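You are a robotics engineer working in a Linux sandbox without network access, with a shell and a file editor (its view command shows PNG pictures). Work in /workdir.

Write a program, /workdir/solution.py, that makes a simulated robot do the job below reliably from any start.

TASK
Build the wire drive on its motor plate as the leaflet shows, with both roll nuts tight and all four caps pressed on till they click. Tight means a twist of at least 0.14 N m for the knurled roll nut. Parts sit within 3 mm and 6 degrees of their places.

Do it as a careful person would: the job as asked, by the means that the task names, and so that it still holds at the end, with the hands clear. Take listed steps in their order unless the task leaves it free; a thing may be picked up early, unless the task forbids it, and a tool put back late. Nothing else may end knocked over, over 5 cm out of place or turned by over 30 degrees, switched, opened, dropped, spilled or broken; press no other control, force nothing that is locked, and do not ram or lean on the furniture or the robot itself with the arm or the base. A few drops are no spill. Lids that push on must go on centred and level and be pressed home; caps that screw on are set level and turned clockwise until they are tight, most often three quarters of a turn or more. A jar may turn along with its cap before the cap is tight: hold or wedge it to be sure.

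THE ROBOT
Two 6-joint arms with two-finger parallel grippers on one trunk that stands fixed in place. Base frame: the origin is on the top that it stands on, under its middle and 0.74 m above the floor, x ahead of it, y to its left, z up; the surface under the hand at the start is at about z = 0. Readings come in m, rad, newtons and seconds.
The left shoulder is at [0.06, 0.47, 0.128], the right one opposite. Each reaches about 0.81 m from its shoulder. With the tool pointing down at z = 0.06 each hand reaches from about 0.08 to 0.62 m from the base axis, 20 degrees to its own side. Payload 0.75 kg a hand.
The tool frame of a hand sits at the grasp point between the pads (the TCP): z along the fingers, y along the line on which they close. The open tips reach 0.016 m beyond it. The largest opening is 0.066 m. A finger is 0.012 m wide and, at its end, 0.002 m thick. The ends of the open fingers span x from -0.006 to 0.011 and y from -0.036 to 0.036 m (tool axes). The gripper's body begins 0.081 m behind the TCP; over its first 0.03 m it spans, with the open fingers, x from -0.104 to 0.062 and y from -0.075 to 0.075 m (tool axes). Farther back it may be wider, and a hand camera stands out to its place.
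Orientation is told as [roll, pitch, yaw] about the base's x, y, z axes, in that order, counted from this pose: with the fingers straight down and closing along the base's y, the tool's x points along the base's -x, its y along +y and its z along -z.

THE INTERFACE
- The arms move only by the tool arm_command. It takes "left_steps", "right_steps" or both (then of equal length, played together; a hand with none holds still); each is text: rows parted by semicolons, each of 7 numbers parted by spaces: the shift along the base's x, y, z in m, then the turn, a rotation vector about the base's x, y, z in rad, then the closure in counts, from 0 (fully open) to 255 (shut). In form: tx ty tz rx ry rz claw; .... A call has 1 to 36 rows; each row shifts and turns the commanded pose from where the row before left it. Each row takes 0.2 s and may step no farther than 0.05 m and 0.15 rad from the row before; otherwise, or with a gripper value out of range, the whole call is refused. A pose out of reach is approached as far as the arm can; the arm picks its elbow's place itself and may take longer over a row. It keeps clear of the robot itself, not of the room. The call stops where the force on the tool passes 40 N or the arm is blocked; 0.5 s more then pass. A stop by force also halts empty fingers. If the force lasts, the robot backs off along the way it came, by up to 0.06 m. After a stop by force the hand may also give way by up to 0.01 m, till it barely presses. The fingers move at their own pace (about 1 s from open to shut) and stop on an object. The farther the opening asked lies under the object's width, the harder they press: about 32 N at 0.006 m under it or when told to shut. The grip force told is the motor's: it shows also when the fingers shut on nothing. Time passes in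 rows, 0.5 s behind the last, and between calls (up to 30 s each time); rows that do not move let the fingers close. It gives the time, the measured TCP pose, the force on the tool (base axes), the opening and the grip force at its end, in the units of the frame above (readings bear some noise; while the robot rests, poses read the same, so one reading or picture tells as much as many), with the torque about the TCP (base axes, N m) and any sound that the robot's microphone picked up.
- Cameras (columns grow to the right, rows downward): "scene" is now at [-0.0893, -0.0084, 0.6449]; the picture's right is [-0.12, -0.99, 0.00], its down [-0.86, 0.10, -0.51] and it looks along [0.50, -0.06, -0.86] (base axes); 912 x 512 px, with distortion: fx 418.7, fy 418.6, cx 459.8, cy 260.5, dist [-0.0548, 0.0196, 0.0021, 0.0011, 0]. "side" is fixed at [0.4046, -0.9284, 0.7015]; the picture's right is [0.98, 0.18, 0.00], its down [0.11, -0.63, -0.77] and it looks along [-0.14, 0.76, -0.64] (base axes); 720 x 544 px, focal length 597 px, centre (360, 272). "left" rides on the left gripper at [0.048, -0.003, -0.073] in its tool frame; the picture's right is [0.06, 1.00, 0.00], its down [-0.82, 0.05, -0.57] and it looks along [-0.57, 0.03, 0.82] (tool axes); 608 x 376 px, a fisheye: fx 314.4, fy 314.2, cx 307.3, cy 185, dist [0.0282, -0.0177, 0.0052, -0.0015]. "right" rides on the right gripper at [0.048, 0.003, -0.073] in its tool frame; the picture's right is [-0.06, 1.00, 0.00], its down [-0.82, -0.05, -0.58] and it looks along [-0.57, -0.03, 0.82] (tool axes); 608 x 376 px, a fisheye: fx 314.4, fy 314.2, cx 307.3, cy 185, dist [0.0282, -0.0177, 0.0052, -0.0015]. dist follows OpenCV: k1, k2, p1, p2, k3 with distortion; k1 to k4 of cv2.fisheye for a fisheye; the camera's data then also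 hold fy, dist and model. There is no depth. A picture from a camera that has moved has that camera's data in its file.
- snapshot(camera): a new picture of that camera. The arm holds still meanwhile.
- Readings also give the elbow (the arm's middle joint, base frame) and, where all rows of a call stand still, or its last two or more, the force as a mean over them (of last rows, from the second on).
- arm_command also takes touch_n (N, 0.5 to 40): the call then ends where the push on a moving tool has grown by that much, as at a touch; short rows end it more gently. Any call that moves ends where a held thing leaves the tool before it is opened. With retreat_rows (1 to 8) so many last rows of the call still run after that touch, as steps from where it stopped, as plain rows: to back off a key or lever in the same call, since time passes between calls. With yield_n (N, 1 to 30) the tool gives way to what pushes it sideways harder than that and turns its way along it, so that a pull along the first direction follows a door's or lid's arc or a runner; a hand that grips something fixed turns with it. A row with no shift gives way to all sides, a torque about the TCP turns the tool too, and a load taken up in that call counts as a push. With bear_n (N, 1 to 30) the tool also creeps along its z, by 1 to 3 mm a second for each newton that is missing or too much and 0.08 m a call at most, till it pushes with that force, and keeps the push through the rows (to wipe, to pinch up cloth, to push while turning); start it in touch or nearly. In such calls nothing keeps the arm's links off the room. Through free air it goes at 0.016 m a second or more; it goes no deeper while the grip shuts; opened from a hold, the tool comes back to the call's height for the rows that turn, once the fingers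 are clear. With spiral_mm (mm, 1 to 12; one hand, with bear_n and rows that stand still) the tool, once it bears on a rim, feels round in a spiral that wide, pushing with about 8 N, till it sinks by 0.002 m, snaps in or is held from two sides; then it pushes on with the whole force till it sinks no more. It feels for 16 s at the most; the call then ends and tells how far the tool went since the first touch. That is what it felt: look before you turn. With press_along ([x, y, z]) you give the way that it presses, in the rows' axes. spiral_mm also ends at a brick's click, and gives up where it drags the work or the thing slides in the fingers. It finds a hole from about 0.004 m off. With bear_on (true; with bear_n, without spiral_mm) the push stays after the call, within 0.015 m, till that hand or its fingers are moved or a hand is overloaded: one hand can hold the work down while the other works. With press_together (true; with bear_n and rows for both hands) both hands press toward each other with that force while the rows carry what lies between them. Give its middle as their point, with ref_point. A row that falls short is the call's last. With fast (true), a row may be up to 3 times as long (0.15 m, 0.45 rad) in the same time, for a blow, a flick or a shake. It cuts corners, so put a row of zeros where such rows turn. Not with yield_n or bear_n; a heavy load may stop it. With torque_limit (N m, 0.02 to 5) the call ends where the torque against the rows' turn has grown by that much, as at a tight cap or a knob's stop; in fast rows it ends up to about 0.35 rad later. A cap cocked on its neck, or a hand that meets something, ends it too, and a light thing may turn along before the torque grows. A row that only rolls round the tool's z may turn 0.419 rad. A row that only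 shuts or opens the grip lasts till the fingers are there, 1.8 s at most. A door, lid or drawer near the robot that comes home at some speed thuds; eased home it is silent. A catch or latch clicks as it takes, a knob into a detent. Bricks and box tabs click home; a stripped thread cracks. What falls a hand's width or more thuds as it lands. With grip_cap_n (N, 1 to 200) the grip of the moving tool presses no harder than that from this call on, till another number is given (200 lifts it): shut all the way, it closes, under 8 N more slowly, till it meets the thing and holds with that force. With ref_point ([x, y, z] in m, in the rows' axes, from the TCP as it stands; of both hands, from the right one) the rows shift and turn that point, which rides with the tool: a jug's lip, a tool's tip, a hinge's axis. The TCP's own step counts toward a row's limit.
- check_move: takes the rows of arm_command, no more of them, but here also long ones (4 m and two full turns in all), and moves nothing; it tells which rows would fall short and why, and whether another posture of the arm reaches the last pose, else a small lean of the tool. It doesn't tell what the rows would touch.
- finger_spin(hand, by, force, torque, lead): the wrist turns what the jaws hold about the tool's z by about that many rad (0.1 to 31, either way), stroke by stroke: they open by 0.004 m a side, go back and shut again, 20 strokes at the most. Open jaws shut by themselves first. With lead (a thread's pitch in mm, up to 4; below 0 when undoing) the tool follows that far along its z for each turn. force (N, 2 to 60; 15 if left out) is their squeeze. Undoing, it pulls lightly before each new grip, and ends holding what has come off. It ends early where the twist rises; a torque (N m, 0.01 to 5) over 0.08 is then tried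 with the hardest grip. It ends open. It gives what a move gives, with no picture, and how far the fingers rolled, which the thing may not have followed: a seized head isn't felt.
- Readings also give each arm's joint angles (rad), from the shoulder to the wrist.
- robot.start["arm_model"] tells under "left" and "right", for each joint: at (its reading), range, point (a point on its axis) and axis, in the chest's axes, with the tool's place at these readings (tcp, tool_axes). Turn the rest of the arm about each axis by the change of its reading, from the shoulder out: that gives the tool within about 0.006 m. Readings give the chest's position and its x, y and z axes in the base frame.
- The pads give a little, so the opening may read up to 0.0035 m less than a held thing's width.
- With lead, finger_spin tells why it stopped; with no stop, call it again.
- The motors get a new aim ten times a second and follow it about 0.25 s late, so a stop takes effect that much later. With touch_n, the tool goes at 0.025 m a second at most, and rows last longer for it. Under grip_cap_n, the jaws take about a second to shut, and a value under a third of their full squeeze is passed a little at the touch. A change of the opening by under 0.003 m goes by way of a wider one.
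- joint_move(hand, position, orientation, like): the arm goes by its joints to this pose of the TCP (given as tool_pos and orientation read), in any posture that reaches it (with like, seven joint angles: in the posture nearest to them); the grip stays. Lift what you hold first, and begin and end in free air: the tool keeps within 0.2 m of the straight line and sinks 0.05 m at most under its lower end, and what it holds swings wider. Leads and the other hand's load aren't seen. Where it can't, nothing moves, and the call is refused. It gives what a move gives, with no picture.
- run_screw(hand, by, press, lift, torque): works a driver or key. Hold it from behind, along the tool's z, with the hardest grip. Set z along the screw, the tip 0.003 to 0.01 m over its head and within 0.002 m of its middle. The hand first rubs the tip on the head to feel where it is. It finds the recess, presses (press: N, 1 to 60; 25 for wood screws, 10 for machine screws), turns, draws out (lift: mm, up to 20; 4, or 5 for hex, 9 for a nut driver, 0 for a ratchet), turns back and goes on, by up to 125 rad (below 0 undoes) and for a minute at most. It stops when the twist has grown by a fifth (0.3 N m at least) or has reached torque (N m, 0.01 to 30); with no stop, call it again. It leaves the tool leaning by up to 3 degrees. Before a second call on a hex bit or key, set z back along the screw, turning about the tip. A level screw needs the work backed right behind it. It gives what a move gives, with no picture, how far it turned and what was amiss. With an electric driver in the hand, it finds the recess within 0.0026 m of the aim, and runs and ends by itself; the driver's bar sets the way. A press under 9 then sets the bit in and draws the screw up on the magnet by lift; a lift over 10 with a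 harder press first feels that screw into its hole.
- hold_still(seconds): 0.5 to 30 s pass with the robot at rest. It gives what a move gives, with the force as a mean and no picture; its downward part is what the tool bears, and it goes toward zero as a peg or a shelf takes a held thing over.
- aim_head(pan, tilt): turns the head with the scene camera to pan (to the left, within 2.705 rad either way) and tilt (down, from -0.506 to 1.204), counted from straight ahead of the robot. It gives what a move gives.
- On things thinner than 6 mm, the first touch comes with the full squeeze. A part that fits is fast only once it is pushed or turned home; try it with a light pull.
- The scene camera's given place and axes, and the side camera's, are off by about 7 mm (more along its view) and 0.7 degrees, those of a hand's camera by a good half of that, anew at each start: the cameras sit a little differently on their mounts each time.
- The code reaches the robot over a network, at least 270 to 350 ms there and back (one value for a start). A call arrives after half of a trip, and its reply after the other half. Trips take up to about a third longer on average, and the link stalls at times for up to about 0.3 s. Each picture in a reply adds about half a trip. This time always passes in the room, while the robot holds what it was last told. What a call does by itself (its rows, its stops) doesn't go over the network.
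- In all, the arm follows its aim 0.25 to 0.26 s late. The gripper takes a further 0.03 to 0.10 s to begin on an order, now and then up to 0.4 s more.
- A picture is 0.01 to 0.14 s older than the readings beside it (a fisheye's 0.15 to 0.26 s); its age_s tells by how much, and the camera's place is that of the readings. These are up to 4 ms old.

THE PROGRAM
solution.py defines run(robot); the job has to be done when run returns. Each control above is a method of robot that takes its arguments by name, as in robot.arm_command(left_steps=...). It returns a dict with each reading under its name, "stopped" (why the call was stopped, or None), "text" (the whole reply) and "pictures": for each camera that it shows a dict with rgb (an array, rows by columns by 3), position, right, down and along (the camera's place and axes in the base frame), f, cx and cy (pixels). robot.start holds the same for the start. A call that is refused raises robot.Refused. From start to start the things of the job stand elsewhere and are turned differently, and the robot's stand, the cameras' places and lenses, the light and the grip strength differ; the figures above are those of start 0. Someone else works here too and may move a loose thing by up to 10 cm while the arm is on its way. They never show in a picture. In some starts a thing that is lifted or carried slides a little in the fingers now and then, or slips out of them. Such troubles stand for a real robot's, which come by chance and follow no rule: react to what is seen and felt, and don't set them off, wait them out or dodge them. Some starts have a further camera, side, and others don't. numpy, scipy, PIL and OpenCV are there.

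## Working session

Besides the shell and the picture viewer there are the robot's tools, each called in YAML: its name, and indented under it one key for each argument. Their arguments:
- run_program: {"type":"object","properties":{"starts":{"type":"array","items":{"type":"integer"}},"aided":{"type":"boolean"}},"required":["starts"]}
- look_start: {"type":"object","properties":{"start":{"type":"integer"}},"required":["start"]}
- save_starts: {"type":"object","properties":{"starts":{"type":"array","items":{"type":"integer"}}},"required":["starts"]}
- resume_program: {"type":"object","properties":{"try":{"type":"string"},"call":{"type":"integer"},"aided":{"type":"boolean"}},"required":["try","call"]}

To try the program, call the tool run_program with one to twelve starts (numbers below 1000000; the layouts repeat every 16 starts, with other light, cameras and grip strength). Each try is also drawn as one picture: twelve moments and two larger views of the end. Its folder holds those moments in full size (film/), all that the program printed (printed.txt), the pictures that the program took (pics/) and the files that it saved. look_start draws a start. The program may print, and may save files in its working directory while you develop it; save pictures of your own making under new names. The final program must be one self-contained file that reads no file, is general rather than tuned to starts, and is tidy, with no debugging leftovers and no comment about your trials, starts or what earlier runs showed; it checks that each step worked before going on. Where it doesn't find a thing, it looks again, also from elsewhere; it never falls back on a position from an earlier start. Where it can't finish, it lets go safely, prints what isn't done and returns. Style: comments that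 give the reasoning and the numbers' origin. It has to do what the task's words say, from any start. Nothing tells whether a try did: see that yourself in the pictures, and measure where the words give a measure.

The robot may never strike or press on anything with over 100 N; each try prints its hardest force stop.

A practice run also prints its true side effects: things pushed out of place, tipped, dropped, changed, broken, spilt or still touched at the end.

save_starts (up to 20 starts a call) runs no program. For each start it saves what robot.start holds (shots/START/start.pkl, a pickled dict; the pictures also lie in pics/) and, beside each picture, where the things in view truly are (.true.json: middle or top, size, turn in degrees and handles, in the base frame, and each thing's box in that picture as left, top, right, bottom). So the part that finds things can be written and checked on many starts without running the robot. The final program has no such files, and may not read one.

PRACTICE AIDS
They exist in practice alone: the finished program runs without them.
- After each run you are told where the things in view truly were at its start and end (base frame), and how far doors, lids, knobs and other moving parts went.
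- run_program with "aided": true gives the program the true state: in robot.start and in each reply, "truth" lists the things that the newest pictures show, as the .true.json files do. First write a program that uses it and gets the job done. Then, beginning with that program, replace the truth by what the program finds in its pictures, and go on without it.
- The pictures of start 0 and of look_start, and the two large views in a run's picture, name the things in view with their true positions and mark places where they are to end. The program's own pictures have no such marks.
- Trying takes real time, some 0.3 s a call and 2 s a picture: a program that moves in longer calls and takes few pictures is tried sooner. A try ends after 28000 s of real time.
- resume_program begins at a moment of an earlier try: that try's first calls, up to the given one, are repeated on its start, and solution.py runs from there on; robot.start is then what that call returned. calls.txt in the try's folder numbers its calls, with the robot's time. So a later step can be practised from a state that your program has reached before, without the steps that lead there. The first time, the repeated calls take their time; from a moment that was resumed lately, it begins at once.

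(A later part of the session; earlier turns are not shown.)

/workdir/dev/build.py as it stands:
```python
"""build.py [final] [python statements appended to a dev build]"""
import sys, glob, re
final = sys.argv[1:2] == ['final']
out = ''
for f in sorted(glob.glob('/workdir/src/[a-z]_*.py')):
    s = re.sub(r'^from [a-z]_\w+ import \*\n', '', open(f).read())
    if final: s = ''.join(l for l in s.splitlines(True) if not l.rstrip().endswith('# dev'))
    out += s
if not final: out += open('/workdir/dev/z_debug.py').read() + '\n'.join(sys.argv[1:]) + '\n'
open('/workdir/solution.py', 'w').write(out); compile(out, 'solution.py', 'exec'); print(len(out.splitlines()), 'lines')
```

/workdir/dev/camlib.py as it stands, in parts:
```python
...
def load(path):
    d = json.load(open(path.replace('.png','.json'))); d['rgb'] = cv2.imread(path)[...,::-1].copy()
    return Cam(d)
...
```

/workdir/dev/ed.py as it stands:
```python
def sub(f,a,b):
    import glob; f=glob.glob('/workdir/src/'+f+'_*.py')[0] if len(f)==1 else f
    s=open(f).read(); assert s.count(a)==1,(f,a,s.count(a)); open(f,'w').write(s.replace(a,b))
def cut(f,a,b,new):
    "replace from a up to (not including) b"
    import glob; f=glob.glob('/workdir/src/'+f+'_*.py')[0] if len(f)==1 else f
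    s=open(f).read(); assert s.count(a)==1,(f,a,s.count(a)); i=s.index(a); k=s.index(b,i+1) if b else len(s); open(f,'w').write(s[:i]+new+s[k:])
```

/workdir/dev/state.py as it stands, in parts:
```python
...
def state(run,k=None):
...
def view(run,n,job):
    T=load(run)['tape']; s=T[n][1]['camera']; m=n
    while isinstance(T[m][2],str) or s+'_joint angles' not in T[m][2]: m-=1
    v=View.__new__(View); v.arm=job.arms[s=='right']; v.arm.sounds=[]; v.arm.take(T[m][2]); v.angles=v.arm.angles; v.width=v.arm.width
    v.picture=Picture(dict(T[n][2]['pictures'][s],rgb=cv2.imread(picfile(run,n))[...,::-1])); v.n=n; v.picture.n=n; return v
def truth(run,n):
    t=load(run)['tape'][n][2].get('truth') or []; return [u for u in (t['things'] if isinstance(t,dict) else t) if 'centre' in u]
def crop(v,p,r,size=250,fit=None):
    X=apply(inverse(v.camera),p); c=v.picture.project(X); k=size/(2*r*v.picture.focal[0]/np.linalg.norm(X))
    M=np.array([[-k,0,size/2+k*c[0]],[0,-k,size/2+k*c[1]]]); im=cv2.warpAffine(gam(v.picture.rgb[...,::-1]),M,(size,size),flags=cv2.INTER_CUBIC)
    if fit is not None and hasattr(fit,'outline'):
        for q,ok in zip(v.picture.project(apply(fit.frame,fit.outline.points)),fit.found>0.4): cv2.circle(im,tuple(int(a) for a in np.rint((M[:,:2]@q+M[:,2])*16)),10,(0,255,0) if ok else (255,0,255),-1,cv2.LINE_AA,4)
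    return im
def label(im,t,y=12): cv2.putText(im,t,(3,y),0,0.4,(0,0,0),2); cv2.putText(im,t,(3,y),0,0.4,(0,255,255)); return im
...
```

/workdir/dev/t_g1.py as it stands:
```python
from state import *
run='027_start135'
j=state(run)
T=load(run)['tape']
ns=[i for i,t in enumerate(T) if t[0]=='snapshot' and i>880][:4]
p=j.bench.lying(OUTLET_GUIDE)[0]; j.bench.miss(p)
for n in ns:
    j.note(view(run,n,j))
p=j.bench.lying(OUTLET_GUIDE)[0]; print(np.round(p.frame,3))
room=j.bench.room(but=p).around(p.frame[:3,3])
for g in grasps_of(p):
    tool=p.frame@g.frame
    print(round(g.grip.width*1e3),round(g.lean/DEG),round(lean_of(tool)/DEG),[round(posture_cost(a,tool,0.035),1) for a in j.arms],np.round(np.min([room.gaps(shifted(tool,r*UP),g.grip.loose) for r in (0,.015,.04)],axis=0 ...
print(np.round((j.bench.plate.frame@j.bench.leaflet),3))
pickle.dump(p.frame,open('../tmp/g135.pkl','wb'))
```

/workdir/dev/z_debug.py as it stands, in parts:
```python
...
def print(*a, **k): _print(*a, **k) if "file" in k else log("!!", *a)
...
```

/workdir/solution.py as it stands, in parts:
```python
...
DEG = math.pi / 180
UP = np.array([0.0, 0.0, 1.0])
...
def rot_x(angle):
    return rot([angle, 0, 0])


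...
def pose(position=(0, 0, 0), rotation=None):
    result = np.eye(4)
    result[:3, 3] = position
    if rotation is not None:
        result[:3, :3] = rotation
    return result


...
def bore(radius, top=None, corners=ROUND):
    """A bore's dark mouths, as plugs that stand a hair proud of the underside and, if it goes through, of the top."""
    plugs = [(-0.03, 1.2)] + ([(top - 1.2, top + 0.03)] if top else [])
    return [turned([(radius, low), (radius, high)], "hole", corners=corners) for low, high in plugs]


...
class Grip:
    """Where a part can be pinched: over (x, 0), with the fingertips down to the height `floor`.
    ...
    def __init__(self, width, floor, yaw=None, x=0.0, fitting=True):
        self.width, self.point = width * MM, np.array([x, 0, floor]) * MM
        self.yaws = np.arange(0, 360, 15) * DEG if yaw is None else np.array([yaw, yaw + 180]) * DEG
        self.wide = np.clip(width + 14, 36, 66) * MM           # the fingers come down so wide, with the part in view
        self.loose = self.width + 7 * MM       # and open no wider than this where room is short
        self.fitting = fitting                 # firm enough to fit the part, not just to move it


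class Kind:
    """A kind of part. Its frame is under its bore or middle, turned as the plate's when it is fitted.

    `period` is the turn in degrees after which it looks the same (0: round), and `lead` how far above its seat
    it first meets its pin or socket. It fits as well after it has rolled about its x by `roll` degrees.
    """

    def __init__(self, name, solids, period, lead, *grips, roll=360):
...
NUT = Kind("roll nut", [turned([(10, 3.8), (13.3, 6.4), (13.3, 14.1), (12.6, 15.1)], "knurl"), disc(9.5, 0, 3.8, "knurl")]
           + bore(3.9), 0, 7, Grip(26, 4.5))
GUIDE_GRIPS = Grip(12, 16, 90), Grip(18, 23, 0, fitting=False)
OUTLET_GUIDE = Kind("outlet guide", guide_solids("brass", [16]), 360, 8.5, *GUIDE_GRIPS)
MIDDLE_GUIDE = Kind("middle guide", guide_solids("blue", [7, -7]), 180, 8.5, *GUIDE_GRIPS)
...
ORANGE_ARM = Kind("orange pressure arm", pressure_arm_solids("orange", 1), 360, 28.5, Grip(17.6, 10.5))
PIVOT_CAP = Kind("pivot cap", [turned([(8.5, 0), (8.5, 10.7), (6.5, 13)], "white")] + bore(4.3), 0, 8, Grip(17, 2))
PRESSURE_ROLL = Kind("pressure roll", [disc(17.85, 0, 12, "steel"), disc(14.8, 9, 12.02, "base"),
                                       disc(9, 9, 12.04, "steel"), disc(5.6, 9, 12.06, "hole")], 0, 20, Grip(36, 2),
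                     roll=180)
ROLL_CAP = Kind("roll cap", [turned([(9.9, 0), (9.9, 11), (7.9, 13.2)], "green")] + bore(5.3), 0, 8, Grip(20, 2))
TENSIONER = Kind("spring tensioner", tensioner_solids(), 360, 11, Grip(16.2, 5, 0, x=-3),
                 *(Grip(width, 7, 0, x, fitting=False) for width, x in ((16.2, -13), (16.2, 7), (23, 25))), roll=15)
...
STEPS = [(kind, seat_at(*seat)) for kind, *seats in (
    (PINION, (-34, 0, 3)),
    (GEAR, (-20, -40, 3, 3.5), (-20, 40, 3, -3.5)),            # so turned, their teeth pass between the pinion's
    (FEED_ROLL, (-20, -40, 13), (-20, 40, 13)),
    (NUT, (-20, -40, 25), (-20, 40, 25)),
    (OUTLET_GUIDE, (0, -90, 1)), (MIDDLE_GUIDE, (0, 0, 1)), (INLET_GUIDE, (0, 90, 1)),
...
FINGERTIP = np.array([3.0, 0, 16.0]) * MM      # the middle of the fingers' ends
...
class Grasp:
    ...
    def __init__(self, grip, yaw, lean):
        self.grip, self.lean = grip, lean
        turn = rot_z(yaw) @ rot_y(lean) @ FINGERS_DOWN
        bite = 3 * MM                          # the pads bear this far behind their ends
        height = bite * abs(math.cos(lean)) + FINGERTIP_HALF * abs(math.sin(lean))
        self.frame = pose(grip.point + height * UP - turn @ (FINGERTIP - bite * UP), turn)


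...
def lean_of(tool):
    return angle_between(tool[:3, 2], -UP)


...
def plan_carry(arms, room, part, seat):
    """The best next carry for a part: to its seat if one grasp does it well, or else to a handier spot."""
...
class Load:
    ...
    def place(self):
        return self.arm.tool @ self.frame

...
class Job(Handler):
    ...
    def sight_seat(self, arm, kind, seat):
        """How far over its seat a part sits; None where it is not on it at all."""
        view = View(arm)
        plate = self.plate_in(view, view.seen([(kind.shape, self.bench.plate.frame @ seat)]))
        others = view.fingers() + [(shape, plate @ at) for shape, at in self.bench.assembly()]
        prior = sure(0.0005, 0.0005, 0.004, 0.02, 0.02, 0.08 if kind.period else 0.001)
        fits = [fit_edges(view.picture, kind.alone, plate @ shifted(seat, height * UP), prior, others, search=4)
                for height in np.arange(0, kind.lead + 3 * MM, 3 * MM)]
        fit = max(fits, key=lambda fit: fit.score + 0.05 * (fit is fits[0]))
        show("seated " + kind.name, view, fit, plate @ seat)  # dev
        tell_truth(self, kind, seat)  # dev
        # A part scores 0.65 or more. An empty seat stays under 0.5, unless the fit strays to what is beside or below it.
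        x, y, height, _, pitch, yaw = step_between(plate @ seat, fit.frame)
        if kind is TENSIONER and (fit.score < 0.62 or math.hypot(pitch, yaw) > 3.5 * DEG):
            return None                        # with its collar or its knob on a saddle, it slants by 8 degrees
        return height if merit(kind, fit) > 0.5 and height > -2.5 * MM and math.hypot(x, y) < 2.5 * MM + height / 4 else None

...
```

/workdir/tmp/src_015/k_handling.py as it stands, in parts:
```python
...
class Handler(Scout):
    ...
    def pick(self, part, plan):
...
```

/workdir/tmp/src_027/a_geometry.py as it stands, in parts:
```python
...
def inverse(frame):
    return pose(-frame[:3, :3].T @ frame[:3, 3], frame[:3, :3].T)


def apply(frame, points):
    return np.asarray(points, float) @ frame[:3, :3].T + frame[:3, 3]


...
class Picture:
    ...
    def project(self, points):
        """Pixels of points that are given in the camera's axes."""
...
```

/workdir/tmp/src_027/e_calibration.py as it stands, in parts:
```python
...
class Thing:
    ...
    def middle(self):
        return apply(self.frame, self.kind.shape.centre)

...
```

```bash
cd /workdir/dev; cat > p_g.py <<'E'
from ed import *
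sub('d','''        self.fitting = fitting                 # firm enough to fit the part, not just to move it
''','''        self.fitting = fitting                 # firm enough to fit the part, not just to move it
        self.axes = np.eye(3)


def endwise(height):
    """A pinch between underside and top: a second way at a part that has toppled in a tight place."""
    grip = Grip(height, height / 2, 0, fitting=False)
    grip.axes = rot_x(90 * DEG)
    return grip
''')
sub('d','+ bore(3.9), 0, 7, Grip(26, 4.5))','+ bore(3.9), 0, 7, Grip(26, 4.5), endwise(15))')
sub('d','Grip(18, 23, 0, fitting=False)\n','Grip(18, 23, 0, fitting=False), endwise(30)\n')
sub('d','''"white")] + bore(4.3), 0, 8, Grip(17, 2))''','''"white")] + bore(4.3), 0, 8,
                 Grip(17, 2), endwise(13))''')
sub('d','''"green")] + bore(5.3), 0, 8, Grip(20, 2))''','''"green")] + bore(5.3), 0, 8,
                Grip(20, 2), endwise(13))''')
sub('h','self.frame = pose(grip.point + height * UP - turn @ (FINGERTIP - bite * UP), turn)','self.frame = pose(grip.point, grip.axes) @ pose(height * UP - turn @ (FINGERTIP - bite * UP), turn)')
sub('l','fit.score < 0.62 or','fit.score < 0.59 or')
sub('l','it slants by 8 degrees','it slants by 12 degrees')
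E
python3 p_g.py; cat >> t_g1.py <<'E'
pl=plan_carry(j.arms,j.bench.room(but=p),p,j.bench.plate.frame@STEPS[7][1]); print(pl.cost,pl.pick.grasp.grip.width,lean_of(p.frame@pl.pick.grasp.frame)/DEG,np.round(pl.goal,2))
E
python3 t_g1.py | tail -5; sed -n 1,76p z_debug.py | grep -n "STOP\|FUMBLE\|STEPS\|def " ; grep -n "FUMBLES" ../runs/025_start*/solution.py | tail -1 | cut -c1-400
```

```text
 [ 0.     0.     0.     1.   ]]
21.054822319595445 0.03 0.04468927013849716 [[ 0.    1.   -0.    0.45]
 [-0.    0.    1.   -0.43]
 [ 1.   -0.   -0.    0.01]
 [ 0.    0.    0.    1.  ]]
7:def log(*a, level=1):
9:def clock(): return 't=%.0f real=%.0f cpu=%.0f' % (DBG['t'], time.time() - T0, time.process_time())
10:def extras(text): return ' | '.join(x for x in text.split('\n') if x and not x.startswith(('stops so far', 'left_', 'right_', 'chest', 'head', 't:', 'left joints', 'right joints')))
11:def show(tag, view, fit, expected=None):
16:def _pi(self, data): _pinit(self, data); self.n = DBG['n']
19:    def __init__(s, robot):
21:    def note(s, name, kw, r):
29:    def __getattr__(s, name):
31:        def call(**kw):
42:def true_frame(t, kind):
45:def tell_truth(job, kind, seat):
50:def true_near(kind, p, r=0.04):
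53:def tell_held(job):
56:def tell_drop(job, L):
59:    def persistent_id(s, o):
64:    def persistent_load(s, k): return DBG.get('robot') if k == 'robot' else KINDS[int(k[1:])] if k[0] == 'K' else globals()[k[1:]]
65:RESUME = None; STOP = 99; FUMBLE = {}
66:def checkpoint(job, number):
69:    if number >= STOP: raise Failure('dev stop')
70:FUMBLES = {}
71:def dev_job(job):
72:    for s, f in FUMBLES.items():
73:        if np.allclose(pickle.load(open('/workdir/shots/%d/start.pkl' % s, 'rb'))['left_tool_pos'], job.robot.start['left_tool_pos'], atol=0.002): FUMBLE.update(f); log('fumbles', f)
../runs/025_start75/solution.py:2657:FUMBLES={64: {0: 'plate', 5: 'plate', 12: 'plate'}, 65: {1: 'plate', 7: 'plate', 14: 'plate'}, 66: {3: 'plate', 8: 'plate', 16: 'plate'}, 67: {4: 'plate', 9: 'plate', 18: 'plate'}, 68: {2: 'plate', 10: 'plate', 13: 'plate'}, 69: {6: 'plate', 11: 'plate', 15: 'plate'}, 70: {3: 'plate', 17: 'plate', 19: 'plate'}, 71: {0: 'plate', 8: 'plate', 12: 'plate'}, 72: {1:
```

```bash
cd /workdir; python3 dev/lint.py 2>&1 | tail -3; python3 dev/build.py "STOP=7
F1={0:((0,50,0),0.1),1:((45,0,0),0.12),2:((0,-40,0),0.1),5:((0,50,0),0.08),6:((50,0,0),0.1)}
F2={0:((45,0,0),0.12),1:((0,45,0),0.1),2:((-45,0,0),0.12),5:((0,-50,0),0.09),6:((0,55,0),0.06)}
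FUMBLES={64:F1,65:F2,66:F1,67:{5:((0,55,0),0.07),6:((0,-55,0),0.09)}}
_dj=dev_job
def dev_job(job):
    job=_dj(job)
    if 0 in FUMBLE: STEPS[:]=STEPS[7:14]+STEPS[:7]+STEPS[14:]
    DBG['job']=job
    return job
_pr=plan_righting; FORCED=set()
def plan_righting(room,part,picks):
    k=len(DBG['job'].bench.fitted); e=[p for p in picks if p.grasp.grip.axes[2,2]<0.5]
    if k not in FORCED and e:
        FORCED.add(k); log('!! ENDWISE',len(e)); picks=e[len(e)//3*(k%2):]
    return _pr(room,part,picks)
"; sed -n 56,76p dev/z_debug.py | cut -c1-220; grep -n "dbg.pkl" dev/z_debug.py | cut -c1-220
```

```text
unused ['persistent_id', 'persistent_load']
self.? []
long []
2720 lines
def tell_drop(job, L):
    log('   DROP from', np.round(L.arm.tool[:3, 3], 3), L.kind.name)
class Pk(pickle.Pickler):
    def persistent_id(s, o):
        if isinstance(o, Tap): return 'robot'
        if isinstance(o, Kind): return 'K%d' % KINDS.index(o)
        if isinstance(o, type) and globals().get(o.__name__) is o: return 'C' + o.__name__
class Upk(pickle.Unpickler):
    def persistent_load(s, k): return DBG.get('robot') if k == 'robot' else KINDS[int(k[1:])] if k[0] == 'K' else globals()[k[1:]]
RESUME = None; STOP = 99; FUMBLE = {}
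def checkpoint(job, number):
    with open('state%d.pkl' % number, 'wb') as f: Pk(f).dump((job, DBG['truth']))
    log('checkpoint', number); scatter(job, number)
    if number >= STOP: raise Failure('dev stop')
FUMBLES = {}
def dev_job(job):
    for s, f in FUMBLES.items():
        if np.allclose(pickle.load(open('/workdir/shots/%d/start.pkl' % s, 'rb'))['left_tool_pos'], job.robot.start['left_tool_pos'], atol=0.002): FUMBLE.update(f); log('fumbles', f)
    if RESUME:
        DBG['robot'] = job.robot; job, DBG['truth'] = Upk(open('/workdir/runs/%s/state%d.pkl' % RESUME, 'rb')).load(); Job.get_ready = lambda s: None
    return job
144:    pickle.dump(dict(servo=DBG['servo'], shots=DBG['shots'], tape=DBG['tape']), open('dbg.pkl', 'wb'))
```

run_program:
  starts: [64,65,66,67]
  aided: true

```text
start 64: the program ran to its end; ended at 1902 s after 995 calls; force stops 0; side effects: none; picture: runs/028_start64/film.png
truly, at the start (base frame, m): motor pinion middle [0.103, 0.097, 0.012], turned -104.0 degrees; inlet guide middle [0.116, 0.222, 0.015], turned -121.0 degrees; middle guide middle [0.196, -0.221, 0.015], turned -36.0 degrees; outlet guide middle [0.118, -0.34, 0.015], turned 168.0 degrees; drive gear middle [0.555, 0.208, 0.011], turned 159.0 degrees; grooved feed roll middle [0.474, 0.191, 0.006], turned 82.0 degrees; pressure arm middle [0.413, -0.024, 0.015], turned 78.0 degrees; smooth pressure roll middle [0.422, 0.395, 0.006], turned -24.0 degrees; spring tensioner middle [0.365, 0.125, 0.011], turned -171.0 degrees; drive gear middle [0.327, -0.486, 0.011], turned 146.0 degrees; grooved feed roll middle [0.229, -0.53, 0.006], turned 15.0 degrees; pressure arm middle [0.387, -0.286, 0.015], turned 37.0 degrees; smooth pressure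 roll middle [0.427, -0.104, 0.006], turned -177.0 degrees; spring tensioner middle [0.238, -0.334, 0.011], turned -103.0 degrees; knurled roll nut middle [0.404, 0.313, 0.008], turned 161.0 degrees; pivot cap middle [0.274, 0.233, 0.007], turned 142.0 degrees
truly, at the end (base frame, m): motor pinion middle [0.103, 0.097, 0.012], turned -104.0 degrees; inlet guide middle [0.275, -0.018, 0.085], turned -90.0 degrees; middle guide middle [0.275, -0.1, 0.085], turned -90.0 degrees; outlet guide middle [0.275, -0.182, 0.085], turned 90.0 degrees; drive gear middle [0.555, 0.208, 0.011], turned 159.0 degrees; grooved feed roll middle [0.474, 0.191, 0.006], turned 82.0 degrees; pressure arm middle [0.314, -0.049, 0.087], turned -90.0 degrees; smooth pressure roll middle [0.422, 0.395, 0.006], turned -24.0 degrees; spring tensioner middle [0.365, 0.125, 0.011], turned -171.0 degrees; drive gear middle [0.327, -0.486, 0.011], turned 146.0 degrees; grooved feed roll middle [0.229, -0.53, 0.006], turned 15.0 degrees; pressure arm middle [0.315, -0.151, 0.087], turned -90.0 degrees; smooth pressure roll middle [0.427, -0.104, 0.006], turned -177.0 degrees; spring tensioner middle [0.238, -0.334, 0.011], turned -103.0 degrees; knurled roll nut middle [0.404, 0.313, 0.008], turned 161.0 degrees; pivot cap middle [0.335, -0.08, 0.101], turned -134.0 degrees
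t=1901 real=1471 cpu=382

start 65: the program ran to its end; ended at 1715 s after 887 calls; force stops 0; side effects: none; picture: runs/028_start65/film.png
truly, at the start (base frame, m): motor pinion middle [0.467, 0.242, 0.012], turned -180.0 degrees; inlet guide middle [0.619, 0.55, 0.015], turned -148.0 degrees; middle guide middle [0.217, -0.033, 0.015], turned 5.0 degrees; outlet guide middle [0.142, -0.087, 0.015], turned 29.0 degrees; drive gear middle [0.162, 0.586, 0.011], turned 32.0 degrees; grooved feed roll middle [0.29, 0.493, 0.006], turned 59.0 degrees; pressure arm middle [0.431, 0.38, 0.015], turned 118.0 degrees; smooth pressure roll middle [0.455, 0.466, 0.006], turned -178.0 degrees; spring tensioner middle [0.329, 0.381, 0.011], turned -102.0 degrees; drive gear middle [0.373, -0.328, 0.011], turned -97.0 degrees; grooved feed roll middle [0.099, -0.181, 0.006], turned -5.0 degrees; pressure arm middle [0.456, -0.071, 0.015], turned -63.0 degrees; smooth pressure roll middle [0.473, -0.244, 0.006], turned -35.0 degrees; spring tensioner middle [0.282, -0.03, 0.011], turned -126.0 degrees; knurled roll nut middle [0.576, 0.443, 0.008], turned -34.0 degrees; pivot cap middle [0.288, 0.321, 0.007], turned 173.0 degrees
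truly, at the end (base frame, m): motor pinion middle [0.467, 0.242, 0.012], turned -180.0 degrees; inlet guide middle [0.325, 0.232, 0.085], turned -90.0 degrees; middle guide middle [0.325, 0.15, 0.085], turned -90.0 degrees; outlet guide middle [0.325, 0.068, 0.085], turned 90.0 degrees; drive gear middle [0.162, 0.586, 0.011], turned 32.0 degrees; grooved feed roll middle [0.29, 0.493, 0.006], turned 59.0 degrees; pressure arm middle [0.365, 0.2, 0.087], turned -90.0 degrees; smooth pressure roll middle [0.455, 0.466, 0.006], turned -178.0 degrees; spring tensioner middle [0.329, 0.381, 0.011], turned -102.0 degrees; drive gear middle [0.373, -0.328, 0.011], turned -97.0 degrees; grooved feed roll middle [0.099, -0.181, 0.006], turned -5.0 degrees; pressure arm middle [0.364, 0.099, 0.087], turned -90.0 degrees; smooth pressure roll middle [0.473, -0.244, 0.006], turned -35.0 degrees; spring tensioner middle [0.282, -0.03, 0.011], turned -126.0 degrees; knurled roll nut middle [0.576, 0.443, 0.008], turned -34.0 degrees; pivot cap middle [0.385, 0.17, 0.101], turned -169.0 degrees
t=1715 real=1331 cpu=343

start 66: the program ran to its end; ended at 2285 s after 1111 calls; force stops 0; side effects: none; picture: runs/028_start66/film.png
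truly, at the start (base frame, m): motor pinion middle [0.246, 0.396, 0.012], turned -132.0 degrees; inlet guide middle [0.339, 0.257, 0.015], turned -153.0 degrees; middle guide middle [0.375, -0.113, 0.015], turned 90.0 degrees; outlet guide middle [0.2, -0.16, 0.015], turned -125.0 degrees; drive gear middle [0.15, 0.366, 0.011], turned 83.0 degrees; grooved feed roll middle [0.446, 0.137, 0.006], turned -14.0 degrees; pressure arm middle [0.444, 0.28, 0.015], turned 30.0 degrees; smooth pressure roll middle [0.133, 0.26, 0.006], turned -177.0 degrees; spring tensioner middle [0.522, 0.395, 0.011], turned 32.0 degrees; drive gear middle [0.18, 0.091, 0.011], turned -57.0 degrees; grooved feed roll middle [0.335, -0.29, 0.006], turned -150.0 degrees; pressure arm middle [0.342, -0.2, 0.015], turned 92.0 degrees; smooth pressure roll middle [0.25, -0.379, 0.006], turned -6.0 degrees; spring tensioner middle [0.435, -0.489, 0.011], turned -127.0 degrees; knurled roll nut middle [0.314, 0.572, 0.008], turned -101.0 degrees; pivot cap middle [0.471, 0.46, 0.007], turned 74.0 degrees
truly, at the end (base frame, m): motor pinion middle [0.246, 0.396, 0.012], turned -132.0 degrees; inlet guide middle [0.325, 0.132, 0.085], turned -90.0 degrees; middle guide middle [0.325, 0.05, 0.085], turned 90.0 degrees; outlet guide middle [0.325, -0.032, 0.085], turned 90.0 degrees; drive gear middle [0.15, 0.366, 0.011], turned 83.0 degrees; grooved feed roll middle [0.446, 0.137, 0.006], turned -14.0 degrees; pressure arm middle [0.365, 0.1, 0.087], turned -90.0 degrees; smooth pressure roll middle [0.133, 0.26, 0.006], turned -177.0 degrees; spring tensioner middle [0.522, 0.395, 0.011], turned 32.0 degrees; drive gear middle [0.18, 0.091, 0.011], turned -57.0 degrees; grooved feed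 roll middle [0.335, -0.29, 0.006], turned -150.0 degrees; pressure arm middle [0.365, 0.0, 0.087], turned -90.0 degrees; smooth pressure roll middle [0.25, -0.379, 0.006], turned -6.0 degrees; spring tensioner middle [0.435, -0.489, 0.011], turned -127.0 degrees; knurled roll nut middle [0.314, 0.572, 0.008], turned -101.0 degrees; pivot cap middle [0.202, 0.119, 0.008], turned 138.0 degrees
t=2285 real=1818 cpu=519

start 67: the program ran to its end; ended at 2352 s after 1074 calls; force stops 0; side effects: none; picture: runs/028_start67/film.png
truly, at the start (base frame, m): motor pinion middle [0.129, 0.27, 0.012], turned 59.0 degrees; inlet guide middle [0.272, 0.199, 0.015], turned 85.0 degrees; middle guide middle [0.516, -0.351, 0.015], turned 158.0 degrees; outlet guide middle [0.304, -0.331, 0.015], turned 40.0 degrees; drive gear middle [0.351, 0.158, 0.011], turned -48.0 degrees; grooved feed roll middle [0.48, 0.481, 0.006], turned 61.0 degrees; pressure arm middle [0.406, 0.268, 0.015], turned 94.0 degrees; smooth pressure roll middle [0.182, 0.378, 0.006], turned 75.0 degrees; spring tensioner middle [0.319, 0.443, 0.011], turned 0.0 degrees; drive gear middle [0.402, -0.112, 0.011], turned -37.0 degrees; grooved feed roll middle [0.139, -0.045, 0.006], turned 46.0 degrees; pressure arm middle [0.434, -0.27, 0.015], turned -30.0 degrees; smooth pressure roll middle [0.417, 0.039, 0.006], turned 121.0 degrees; spring tensioner middle [0.13, -0.306, 0.011], turned 174.0 degrees; knurled roll nut middle [0.216, 0.252, 0.008], turned 29.0 degrees; pivot cap middle [0.444, 0.387, 0.007], turned -63.0 degrees
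truly, at the end (base frame, m): motor pinion middle [0.241, 0.0, 0.084], turned 1.0 degrees; inlet guide middle [0.272, 0.199, 0.015], turned 85.0 degrees; middle guide middle [0.516, -0.351, 0.015], turned 158.0 degrees; outlet guide middle [0.304, -0.331, 0.015], turned 40.0 degrees; drive gear middle [0.255, 0.04, 0.083], turned -18.0 degrees; grooved feed roll middle [0.255, 0.039, 0.088], turned 1.0 degrees; pressure arm middle [0.406, 0.268, 0.015], turned 94.0 degrees; smooth pressure roll middle [0.182, 0.378, 0.006], turned 75.0 degrees; spring tensioner middle [0.319, 0.443, 0.011], turned 0.0 degrees; drive gear middle [0.255, -0.04, 0.083], turned -135.0 degrees; grooved feed roll middle [0.255, -0.04, 0.088], turned 32.0 degrees; pressure arm middle [0.434, -0.27, 0.015], turned -30.0 degrees; smooth pressure roll middle [0.417, 0.039, 0.006], turned 121.0 degrees; spring tensioner middle [0.13, -0.306, 0.011], turned 174.0 degrees; knurled roll nut middle [0.018, 0.031, 0.008], turned -45.0 degrees; pivot cap middle [0.444, 0.387, 0.007], turned -63.0 degrees
t=2352 real=1874 cpu=561
```

```bash
cd /workdir; for s in 64 65 66 67; do echo == $s; grep -E '!!|DROP|## .*TILT|ON PLATE' runs/028_start$s/full.txt | cut -c1-130 | uniq -f1 -c | head -42; done
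```

```text
== 64
      1 [199] !! Setback: FUMBLE
      1 [202] !! ENDWISE 19
      1 [202] ## outlet guide [ 0.438 -0.44 ] TILT 90 -> 90 right cost 20.7 lean -90 [ 0.448 -0.435] t=555 real=472 cpu=137
      1 [232] ## outlet guide [ 0.449 -0.434] TILT 90 -> 15 right cost 6.0 lean -70 [ 0.448 -0.424] t=601 real=513 cpu=150
      1 [319] !! Setback: FUMBLE
      1 [322] !! ENDWISE 14
      1 [322] ## middle guide [ 0.279 -0.37 ] TILT 90 -> 90 right cost 22.0 lean -100 [ 0.342 -0.377] t=760 real=644 cpu=185
      1 [353] ## middle guide [ 0.346 -0.376] TILT 90 -> 5 right cost 5.5 lean -60 [ 0.351 -0.391] t=817 real=686 cpu=198
      1 [432] !! Setback: the inlet guide is not between the fingers
      1 [456] !! Setback: FUMBLE
      1 [459] !! ENDWISE 20
      1 [459] ## inlet guide [0.202 0.253] TILT 90 -> 90 left cost 20.8 lean 90 [0.202 0.196] t=1016 real=832 cpu=239
      1 [490] ## inlet guide [0.203 0.192] TILT 90 -> 5 left cost 5.5 lean -60 [0.184 0.203] t=1071 real=879 cpu=257
      1 [574] !! Setback: the right arm stopped: stopped in row 8 (right hand): the held thing left the tool; the commanded pose is now th
      1 [576]    DROP from [ 0.353 -0.274  0.168] yellow pressure arm
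      1 [714] !! Setback: FUMBLE
      1 [717] ## pivot cap [ 0.436 -0.512] TILT 180 -> 100 right cost 23.1 lean -150 [ 0.422 -0.414] t=1445 real=1150 cpu=318
      1 [752] !! ENDWISE 9
      1 [752] ## pivot cap [ 0.422 -0.415] TILT 90 -> 90 right cost 21.6 lean 90 [ 0.425 -0.426] t=1498 real=1185 cpu=324
      1 [782] ## pivot cap [ 0.425 -0.426] TILT 90 -> 10 right cost 4.3 lean -60 [ 0.424 -0.419] t=1547 real=1221 cpu=332
      1 [871] !! Setback: FUMBLE
      1 [874] ## pivot cap [0.252 0.152] TILT 180 -> 100 left cost 23.3 lean -150 [0.239 0.165] t=1699 real=1334 cpu=356
      1 [909] !! ENDWISE 20
      1 [909] ## pivot cap [0.244 0.155] TILT 90 -> 90 left cost 20.8 lean 90 [0.239 0.162] t=1759 real=1372 cpu=364
      1 [912] !! Setback: the pivot cap lies otherwise than it seemed
      1 [912] ## pivot cap [0.238 0.161] TILT 90 -> 15 left cost 4.8 lean 60 [0.244 0.164] t=1769 real=1383 cpu=369
      1 [993] !! Can't finish: dev stop
      1 [993] !! Not fitted: motor pinion, drive gear, drive gear, feed roll, feed roll, roll nut, roll nut, pressure roll, pressure roll,
== 65
      1 [171] !! Setback: FUMBLE
      1 [174] !! ENDWISE 29
      1 [174] ## outlet guide [0.026 0.092] TILT 90 -> 90 left cost 21.4 lean -90 [0.065 0.142] t=460 real=402 cpu=126
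      1 [208] ## outlet guide [0.065 0.142] TILT 90 -> 0 left cost 5.7 lean 50 [0.073 0.146] t=528 real=472 cpu=146
      1 [241] !! Setback: the outlet guide lies otherwise than it seemed
      1 [241] ## outlet guide [0.076 0.148] TILT 147 -> 80 left cost 20.4 lean 130 [0.072 0.164] t=587 real=516 cpu=157
      1 [244] !! Setback: the outlet guide lies otherwise than it seemed
      1 [303] !! Setback: FUMBLE
      1 [306] !! ENDWISE 24
      1 [306] ## middle guide [0.172 0.001] TILT 90 -> 90 right cost 22.1 lean 100 [ 0.155 -0.06 ] t=701 real=615 cpu=186
      1 [342] ## middle guide [ 0.155 -0.06 ] TILT 90 -> 5 right cost 5.6 lean -60 [ 0.171 -0.061] t=763 real=659 cpu=200
      1 [345] !! Setback: the middle guide is not where it seemed to be
      1 [348] ## middle guide [ 0.155 -0.061] TILT 90 -> 15 left cost 6.2 lean -70 [0.107 0.152] t=789 real=687 cpu=217
      1 [353] !! Setback: the middle guide lies otherwise than it seemed
      1 [353] ## middle guide [ 0.155 -0.062] TILT 90 -> 20 right cost 6.3 lean 70 [ 0.167 -0.056] t=811 real=705 cpu=226
      1 [451] !! Setback: FUMBLE
      1 [454] ## inlet guide [0.097 0.099] TILT 147 -> 60 right cost 19.9 lean 110 [ 0.163 -0.06 ] t=999 real=832 cpu=252
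      1 [459] !! Setback: the inlet guide lies otherwise than it seemed
      1 [459] ## inlet guide [0.101 0.096] TILT 180 -> 85 left cost 22.3 lean -140 [0.081 0.158] t=1021 real=844 cpu=255
      1 [464] !! Setback: the inlet guide lies otherwise than it seemed
      1 [622] !! Setback: FUMBLE
      1 [625] ## pivot cap [ 0.243 -0.146] TILT 180 -> 95 left cost 23.2 lean 140 [0.11  0.144] t=1292 real=1038 cpu=291
      1 [665] !! ENDWISE 18
      1 [665] ## pivot cap [0.11  0.149] TILT 90 -> 90 left cost 22.3 lean 110 [0.104 0.15 ] t=1364 real=1082 cpu=301
      1 [695] ## pivot cap [0.103 0.15 ] TILT 90 -> 10 left cost 4.8 lean 50 [0.11  0.149] t=1411 real=1115 cpu=307
      1 [786] !! Setback: FUMBLE
      1 [792] !! ENDWISE 30
      1 [792] ## pivot cap [0.131 0.117] TILT 90 -> 90 left cost 20.9 lean -90 [0.116 0.15 ] t=1568 real=1225 cpu=326
      1 [823] ## pivot cap [0.115 0.15 ] TILT 90 -> 0 left cost 4.4 lean -50 [0.11 0.15] t=1615 real=1261 cpu=333
      1 [885] !! Can't finish: dev stop
      1 [885] !! Not fitted: motor pinion, drive gear, drive gear, feed roll, feed roll, roll nut, roll nut, pressure roll, pressure roll,
== 66
      1 [117] !! Setback: the right arm stopped: stopped in row 8 (right hand): the held thing left the tool; the commanded pose is now th
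      1 [119]    DROP from [ 0.184 -0.154  0.08 ] outlet guide
      1 [122] !! ENDWISE 20
      1 [122] ## outlet guide [ 0.164 -0.202] TILT 90 -> 90 right cost 20.7 lean -90 [ 0.157 -0.181] t=272 real=251 cpu=78
      1 [152] ## outlet guide [ 0.157 -0.179] TILT 90 -> 15 right cost 5.9 lean -70 [ 0.136 -0.188] t=328 real=296 cpu=91
      1 [246] !! Setback: FUMBLE
      1 [249] !! ENDWISE 19
      1 [249] ## middle guide [ 0.102 -0.125] TILT 90 -> 90 left cost 22.3 lean -100 [0.095 0.15 ] t=480 real=433 cpu=118
      1 [285] ## middle guide [0.094 0.149] TILT 90 -> 5 left cost 5.5 lean -60 [0.081 0.151] t=543 real=485 cpu=128
      1 [374] !! Setback: FUMBLE
      1 [377] !! ENDWISE 20
      1 [377] ## inlet guide [0.343 0.301] TILT 90 -> 90 left cost 20.8 lean -90 [0.321 0.317] t=693 real=620 cpu=166
      1 [408] ## inlet guide [0.322 0.316] TILT 90 -> 10 left cost 6.2 lean 60 [0.318 0.308] t=753 real=677 cpu=190
      1 [591] !! Setback: FUMBLE
      1 [594] !! ENDWISE 3
      1 [594] ## pivot cap [ 0.041 -0.078] TILT 90 -> 90 right cost 23.3 lean 70 [ 0.086 -0.15 ] t=1055 real=899 cpu=236
      1 [597] !! Setback: the pivot cap lies otherwise than it seemed
      1 [597] ## pivot cap [ 0.029 -0.079] TILT 90 -> 10 right cost 4.4 lean -60 [ 0.079 -0.151] t=1061 real=904 cpu=238
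      1 [601] !! Setback: the right arm would come too near the robot's body
      1 [601] ## pivot cap [ 0.029 -0.079] TILT 90 -> 0 left cost 4.6 lean -50 [0.08 0.15] t=1070 real=912 cpu=241
      1 [607] !! Setback: the left arm would come too near the robot's body
      1 [607] ## pivot cap [ 0.029 -0.079] TILT 90 -> 10 left cost 4.8 lean 50 [0.081 0.149] t=1086 real=921 cpu=243
      1 [612] !! Setback: the left arm would come too near the robot's body
      1 [612] ## pivot cap [ 0.029 -0.079] TILT 90 -> 10 right cost 4.9 lean 50 [ 0.081 -0.149] t=1098 real=933 cpu=246
      1 [620] !! Setback: the right arm would come too near the robot's body
      1 [620] ## pivot cap [ 0.029 -0.079] TILT 90 -> 45 right cost 9.1 lean 90 [ 0.082 -0.146] t=1122 real=946 cpu=249
      1 [624] !! Setback: the right arm would come too near the robot's body
      1 [624] ## pivot cap [ 0.029 -0.079] TILT 90 -> 0 right cost 10.5 lean -50 [ 0.08 -0.15] t=1132 real=956 cpu=253
      1 [629] !! Setback: the right arm would come too near the robot's body
      1 [629] ## pivot cap [ 0.029 -0.079] TILT 90 -> 45 right cost 11.7 lean -100 [ 0.075 -0.15 ] t=1150 real=967 cpu=255
      1 [633] !! Setback: the right arm would come too near the robot's body
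      1 [633] ## pivot cap [ 0.029 -0.079] TILT 90 -> 20 left cost 16.4 lean -70 [0.082 0.151] t=1159 real=975 cpu=258
      1 [639] !! Setback: the left arm would come too near the robot's body
      1 [639] ## pivot cap [ 0.029 -0.079] TILT 90 -> 25 left cost 16.7 lean 70 [0.081 0.148] t=1176 real=987 cpu=263
      1 [643] !! Setback: the left arm would come too near the robot's body
      1 [643] ## pivot cap [ 0.029 -0.079] TILT 90 -> 0 right cost 20.1 lean 40 [ 0.08 -0.15] t=1189 real=997 cpu=266
      1 [650] !! Setback: the right arm would come too near the robot's body
      1 [650] ## pivot cap [ 0.029 -0.079] TILT 90 -> 90 left cost 22.3 lean 90 [0.074 0.15 ] t=1213 real=1010 cpu=268
      1 [684] ## pivot cap [0.084 0.156] TILT 90 -> 25 right cost 5.1 lean 70 [ 0.141 -0.032] t=1274 real=1048 cpu=274
      1 [689] !! Setback: the pivot cap lies otherwise than it seemed
      1 [689] ## pivot cap [0.074 0.148] TILT 90 -> 20 left cost 4.6 lean -70 [0.082 0.151] t=1290 real=1061 cpu=280
      1 [780] !! Setback: FUMBLE
== 67
      1 [317] !! Setback: FUMBLE
      1 [320] ## roll nut [ 0.386 -0.482] TILT 180 -> 95 right cost 22.9 lean -150 [ 0.395 -0.428] t=548 real=495 cpu=116
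      1 [353] !! ENDWISE 9
      1 [353] ## roll nut [ 0.396 -0.426] TILT 90 -> 90 right cost 21.9 lean 110 [ 0.395 -0.428] t=604 real=541 cpu=125
      1 [385] ## roll nut [ 0.382 -0.428] TILT 90 -> 15 right cost 4.3 lean -70 [ 0.38  -0.422] t=653 real=587 cpu=138
      1 [593] !! The roll nut has borne a twist of 0.47 N m.
      1 [620] !! Setback: FUMBLE
      1 [850] ON PLATE roll nut 0.29 [0.257 0.038 0.106] tilt 48 12 [([0.018, 0.031, 0.008], 180)] t=1682 real=1362 cpu=358
      1 [1072] ON PLATE roll nut 0.28 [0.267 0.004 0.088] tilt 48 12 [([0.018, 0.031, 0.008], 180)] t=2314 real=1863 cpu=561
      1 [1072] !! Can't finish: no roll nut is to be found
      1 [1072] !! Not fitted: roll nut, outlet guide, middle guide, inlet guide, yellow pressure arm, orange pressure arm, pivot cap, pivo
```

```bash
cd /workdir; grep -E '!!|DROP|## |ON PLATE|found|gone' runs/028_start66/full.txt | awk -F'[][]' '$2>=775' | cut -c1-150 | head -50
```

```text
[780] !! Setback: FUMBLE
[938] ON PLATE pivot cap 0.20 [ 0.31  -0.027  0.099] tilt 78 12 [([0.202, 0.119, 0.008], 90)] t=1812 real=1469 cpu=406
[1109] ON PLATE pivot cap 0.19 [ 0.321 -0.026  0.099] tilt 106 12 [([0.202, 0.119, 0.008], 90)] t=2249 real=1807 cpu=519
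[1109] !! Can't finish: no pivot cap is to be found
[1109] !! Not fitted: pivot cap, motor pinion, drive gear, drive gear, feed roll, feed roll, roll nut, roll nut, pressure roll, pressure roll, roll ca
```

```bash
cd /workdir/dev; cat > t_g4.py <<'E'
from state import *
run='028_start66'
j=state(run,6); T=load(run)['tape']
ns=[i for i,t in enumerate(T) if t[0]=='snapshot' and 780<i<1109]
p=np.array([0.202,0.119,0.008]); out=[]
for n in ns:
    v=view(run,n,j); X=apply(inverse(v.camera),p); c=v.picture.project(X)
    tr=[u['centre'] for u in truth(run,n) if u['name']=='pivot cap']
    if X[2]>0 and 20<c[0]<590 and 20<c[1]<350 and len(out)<24:
        out.append(label(crop(v,p,0.05,200),'%d %s'%(n,tr[0][:2] if tr else '')))
while len(out)%6: out.append(0*out[0])
cv2.imwrite('../tmp/mon.png',np.vstack([np.hstack(out[i:i+6]) for i in range(0,len(out),6)]))
print([(q.kind.name,np.round(q.middle[:2],3)) for q in j.bench.loose if np.linalg.norm(q.middle-p)<0.1])
E
python3 t_g4.py
```

```text
[('drive gear', array([0.174, 0.087]))]
```

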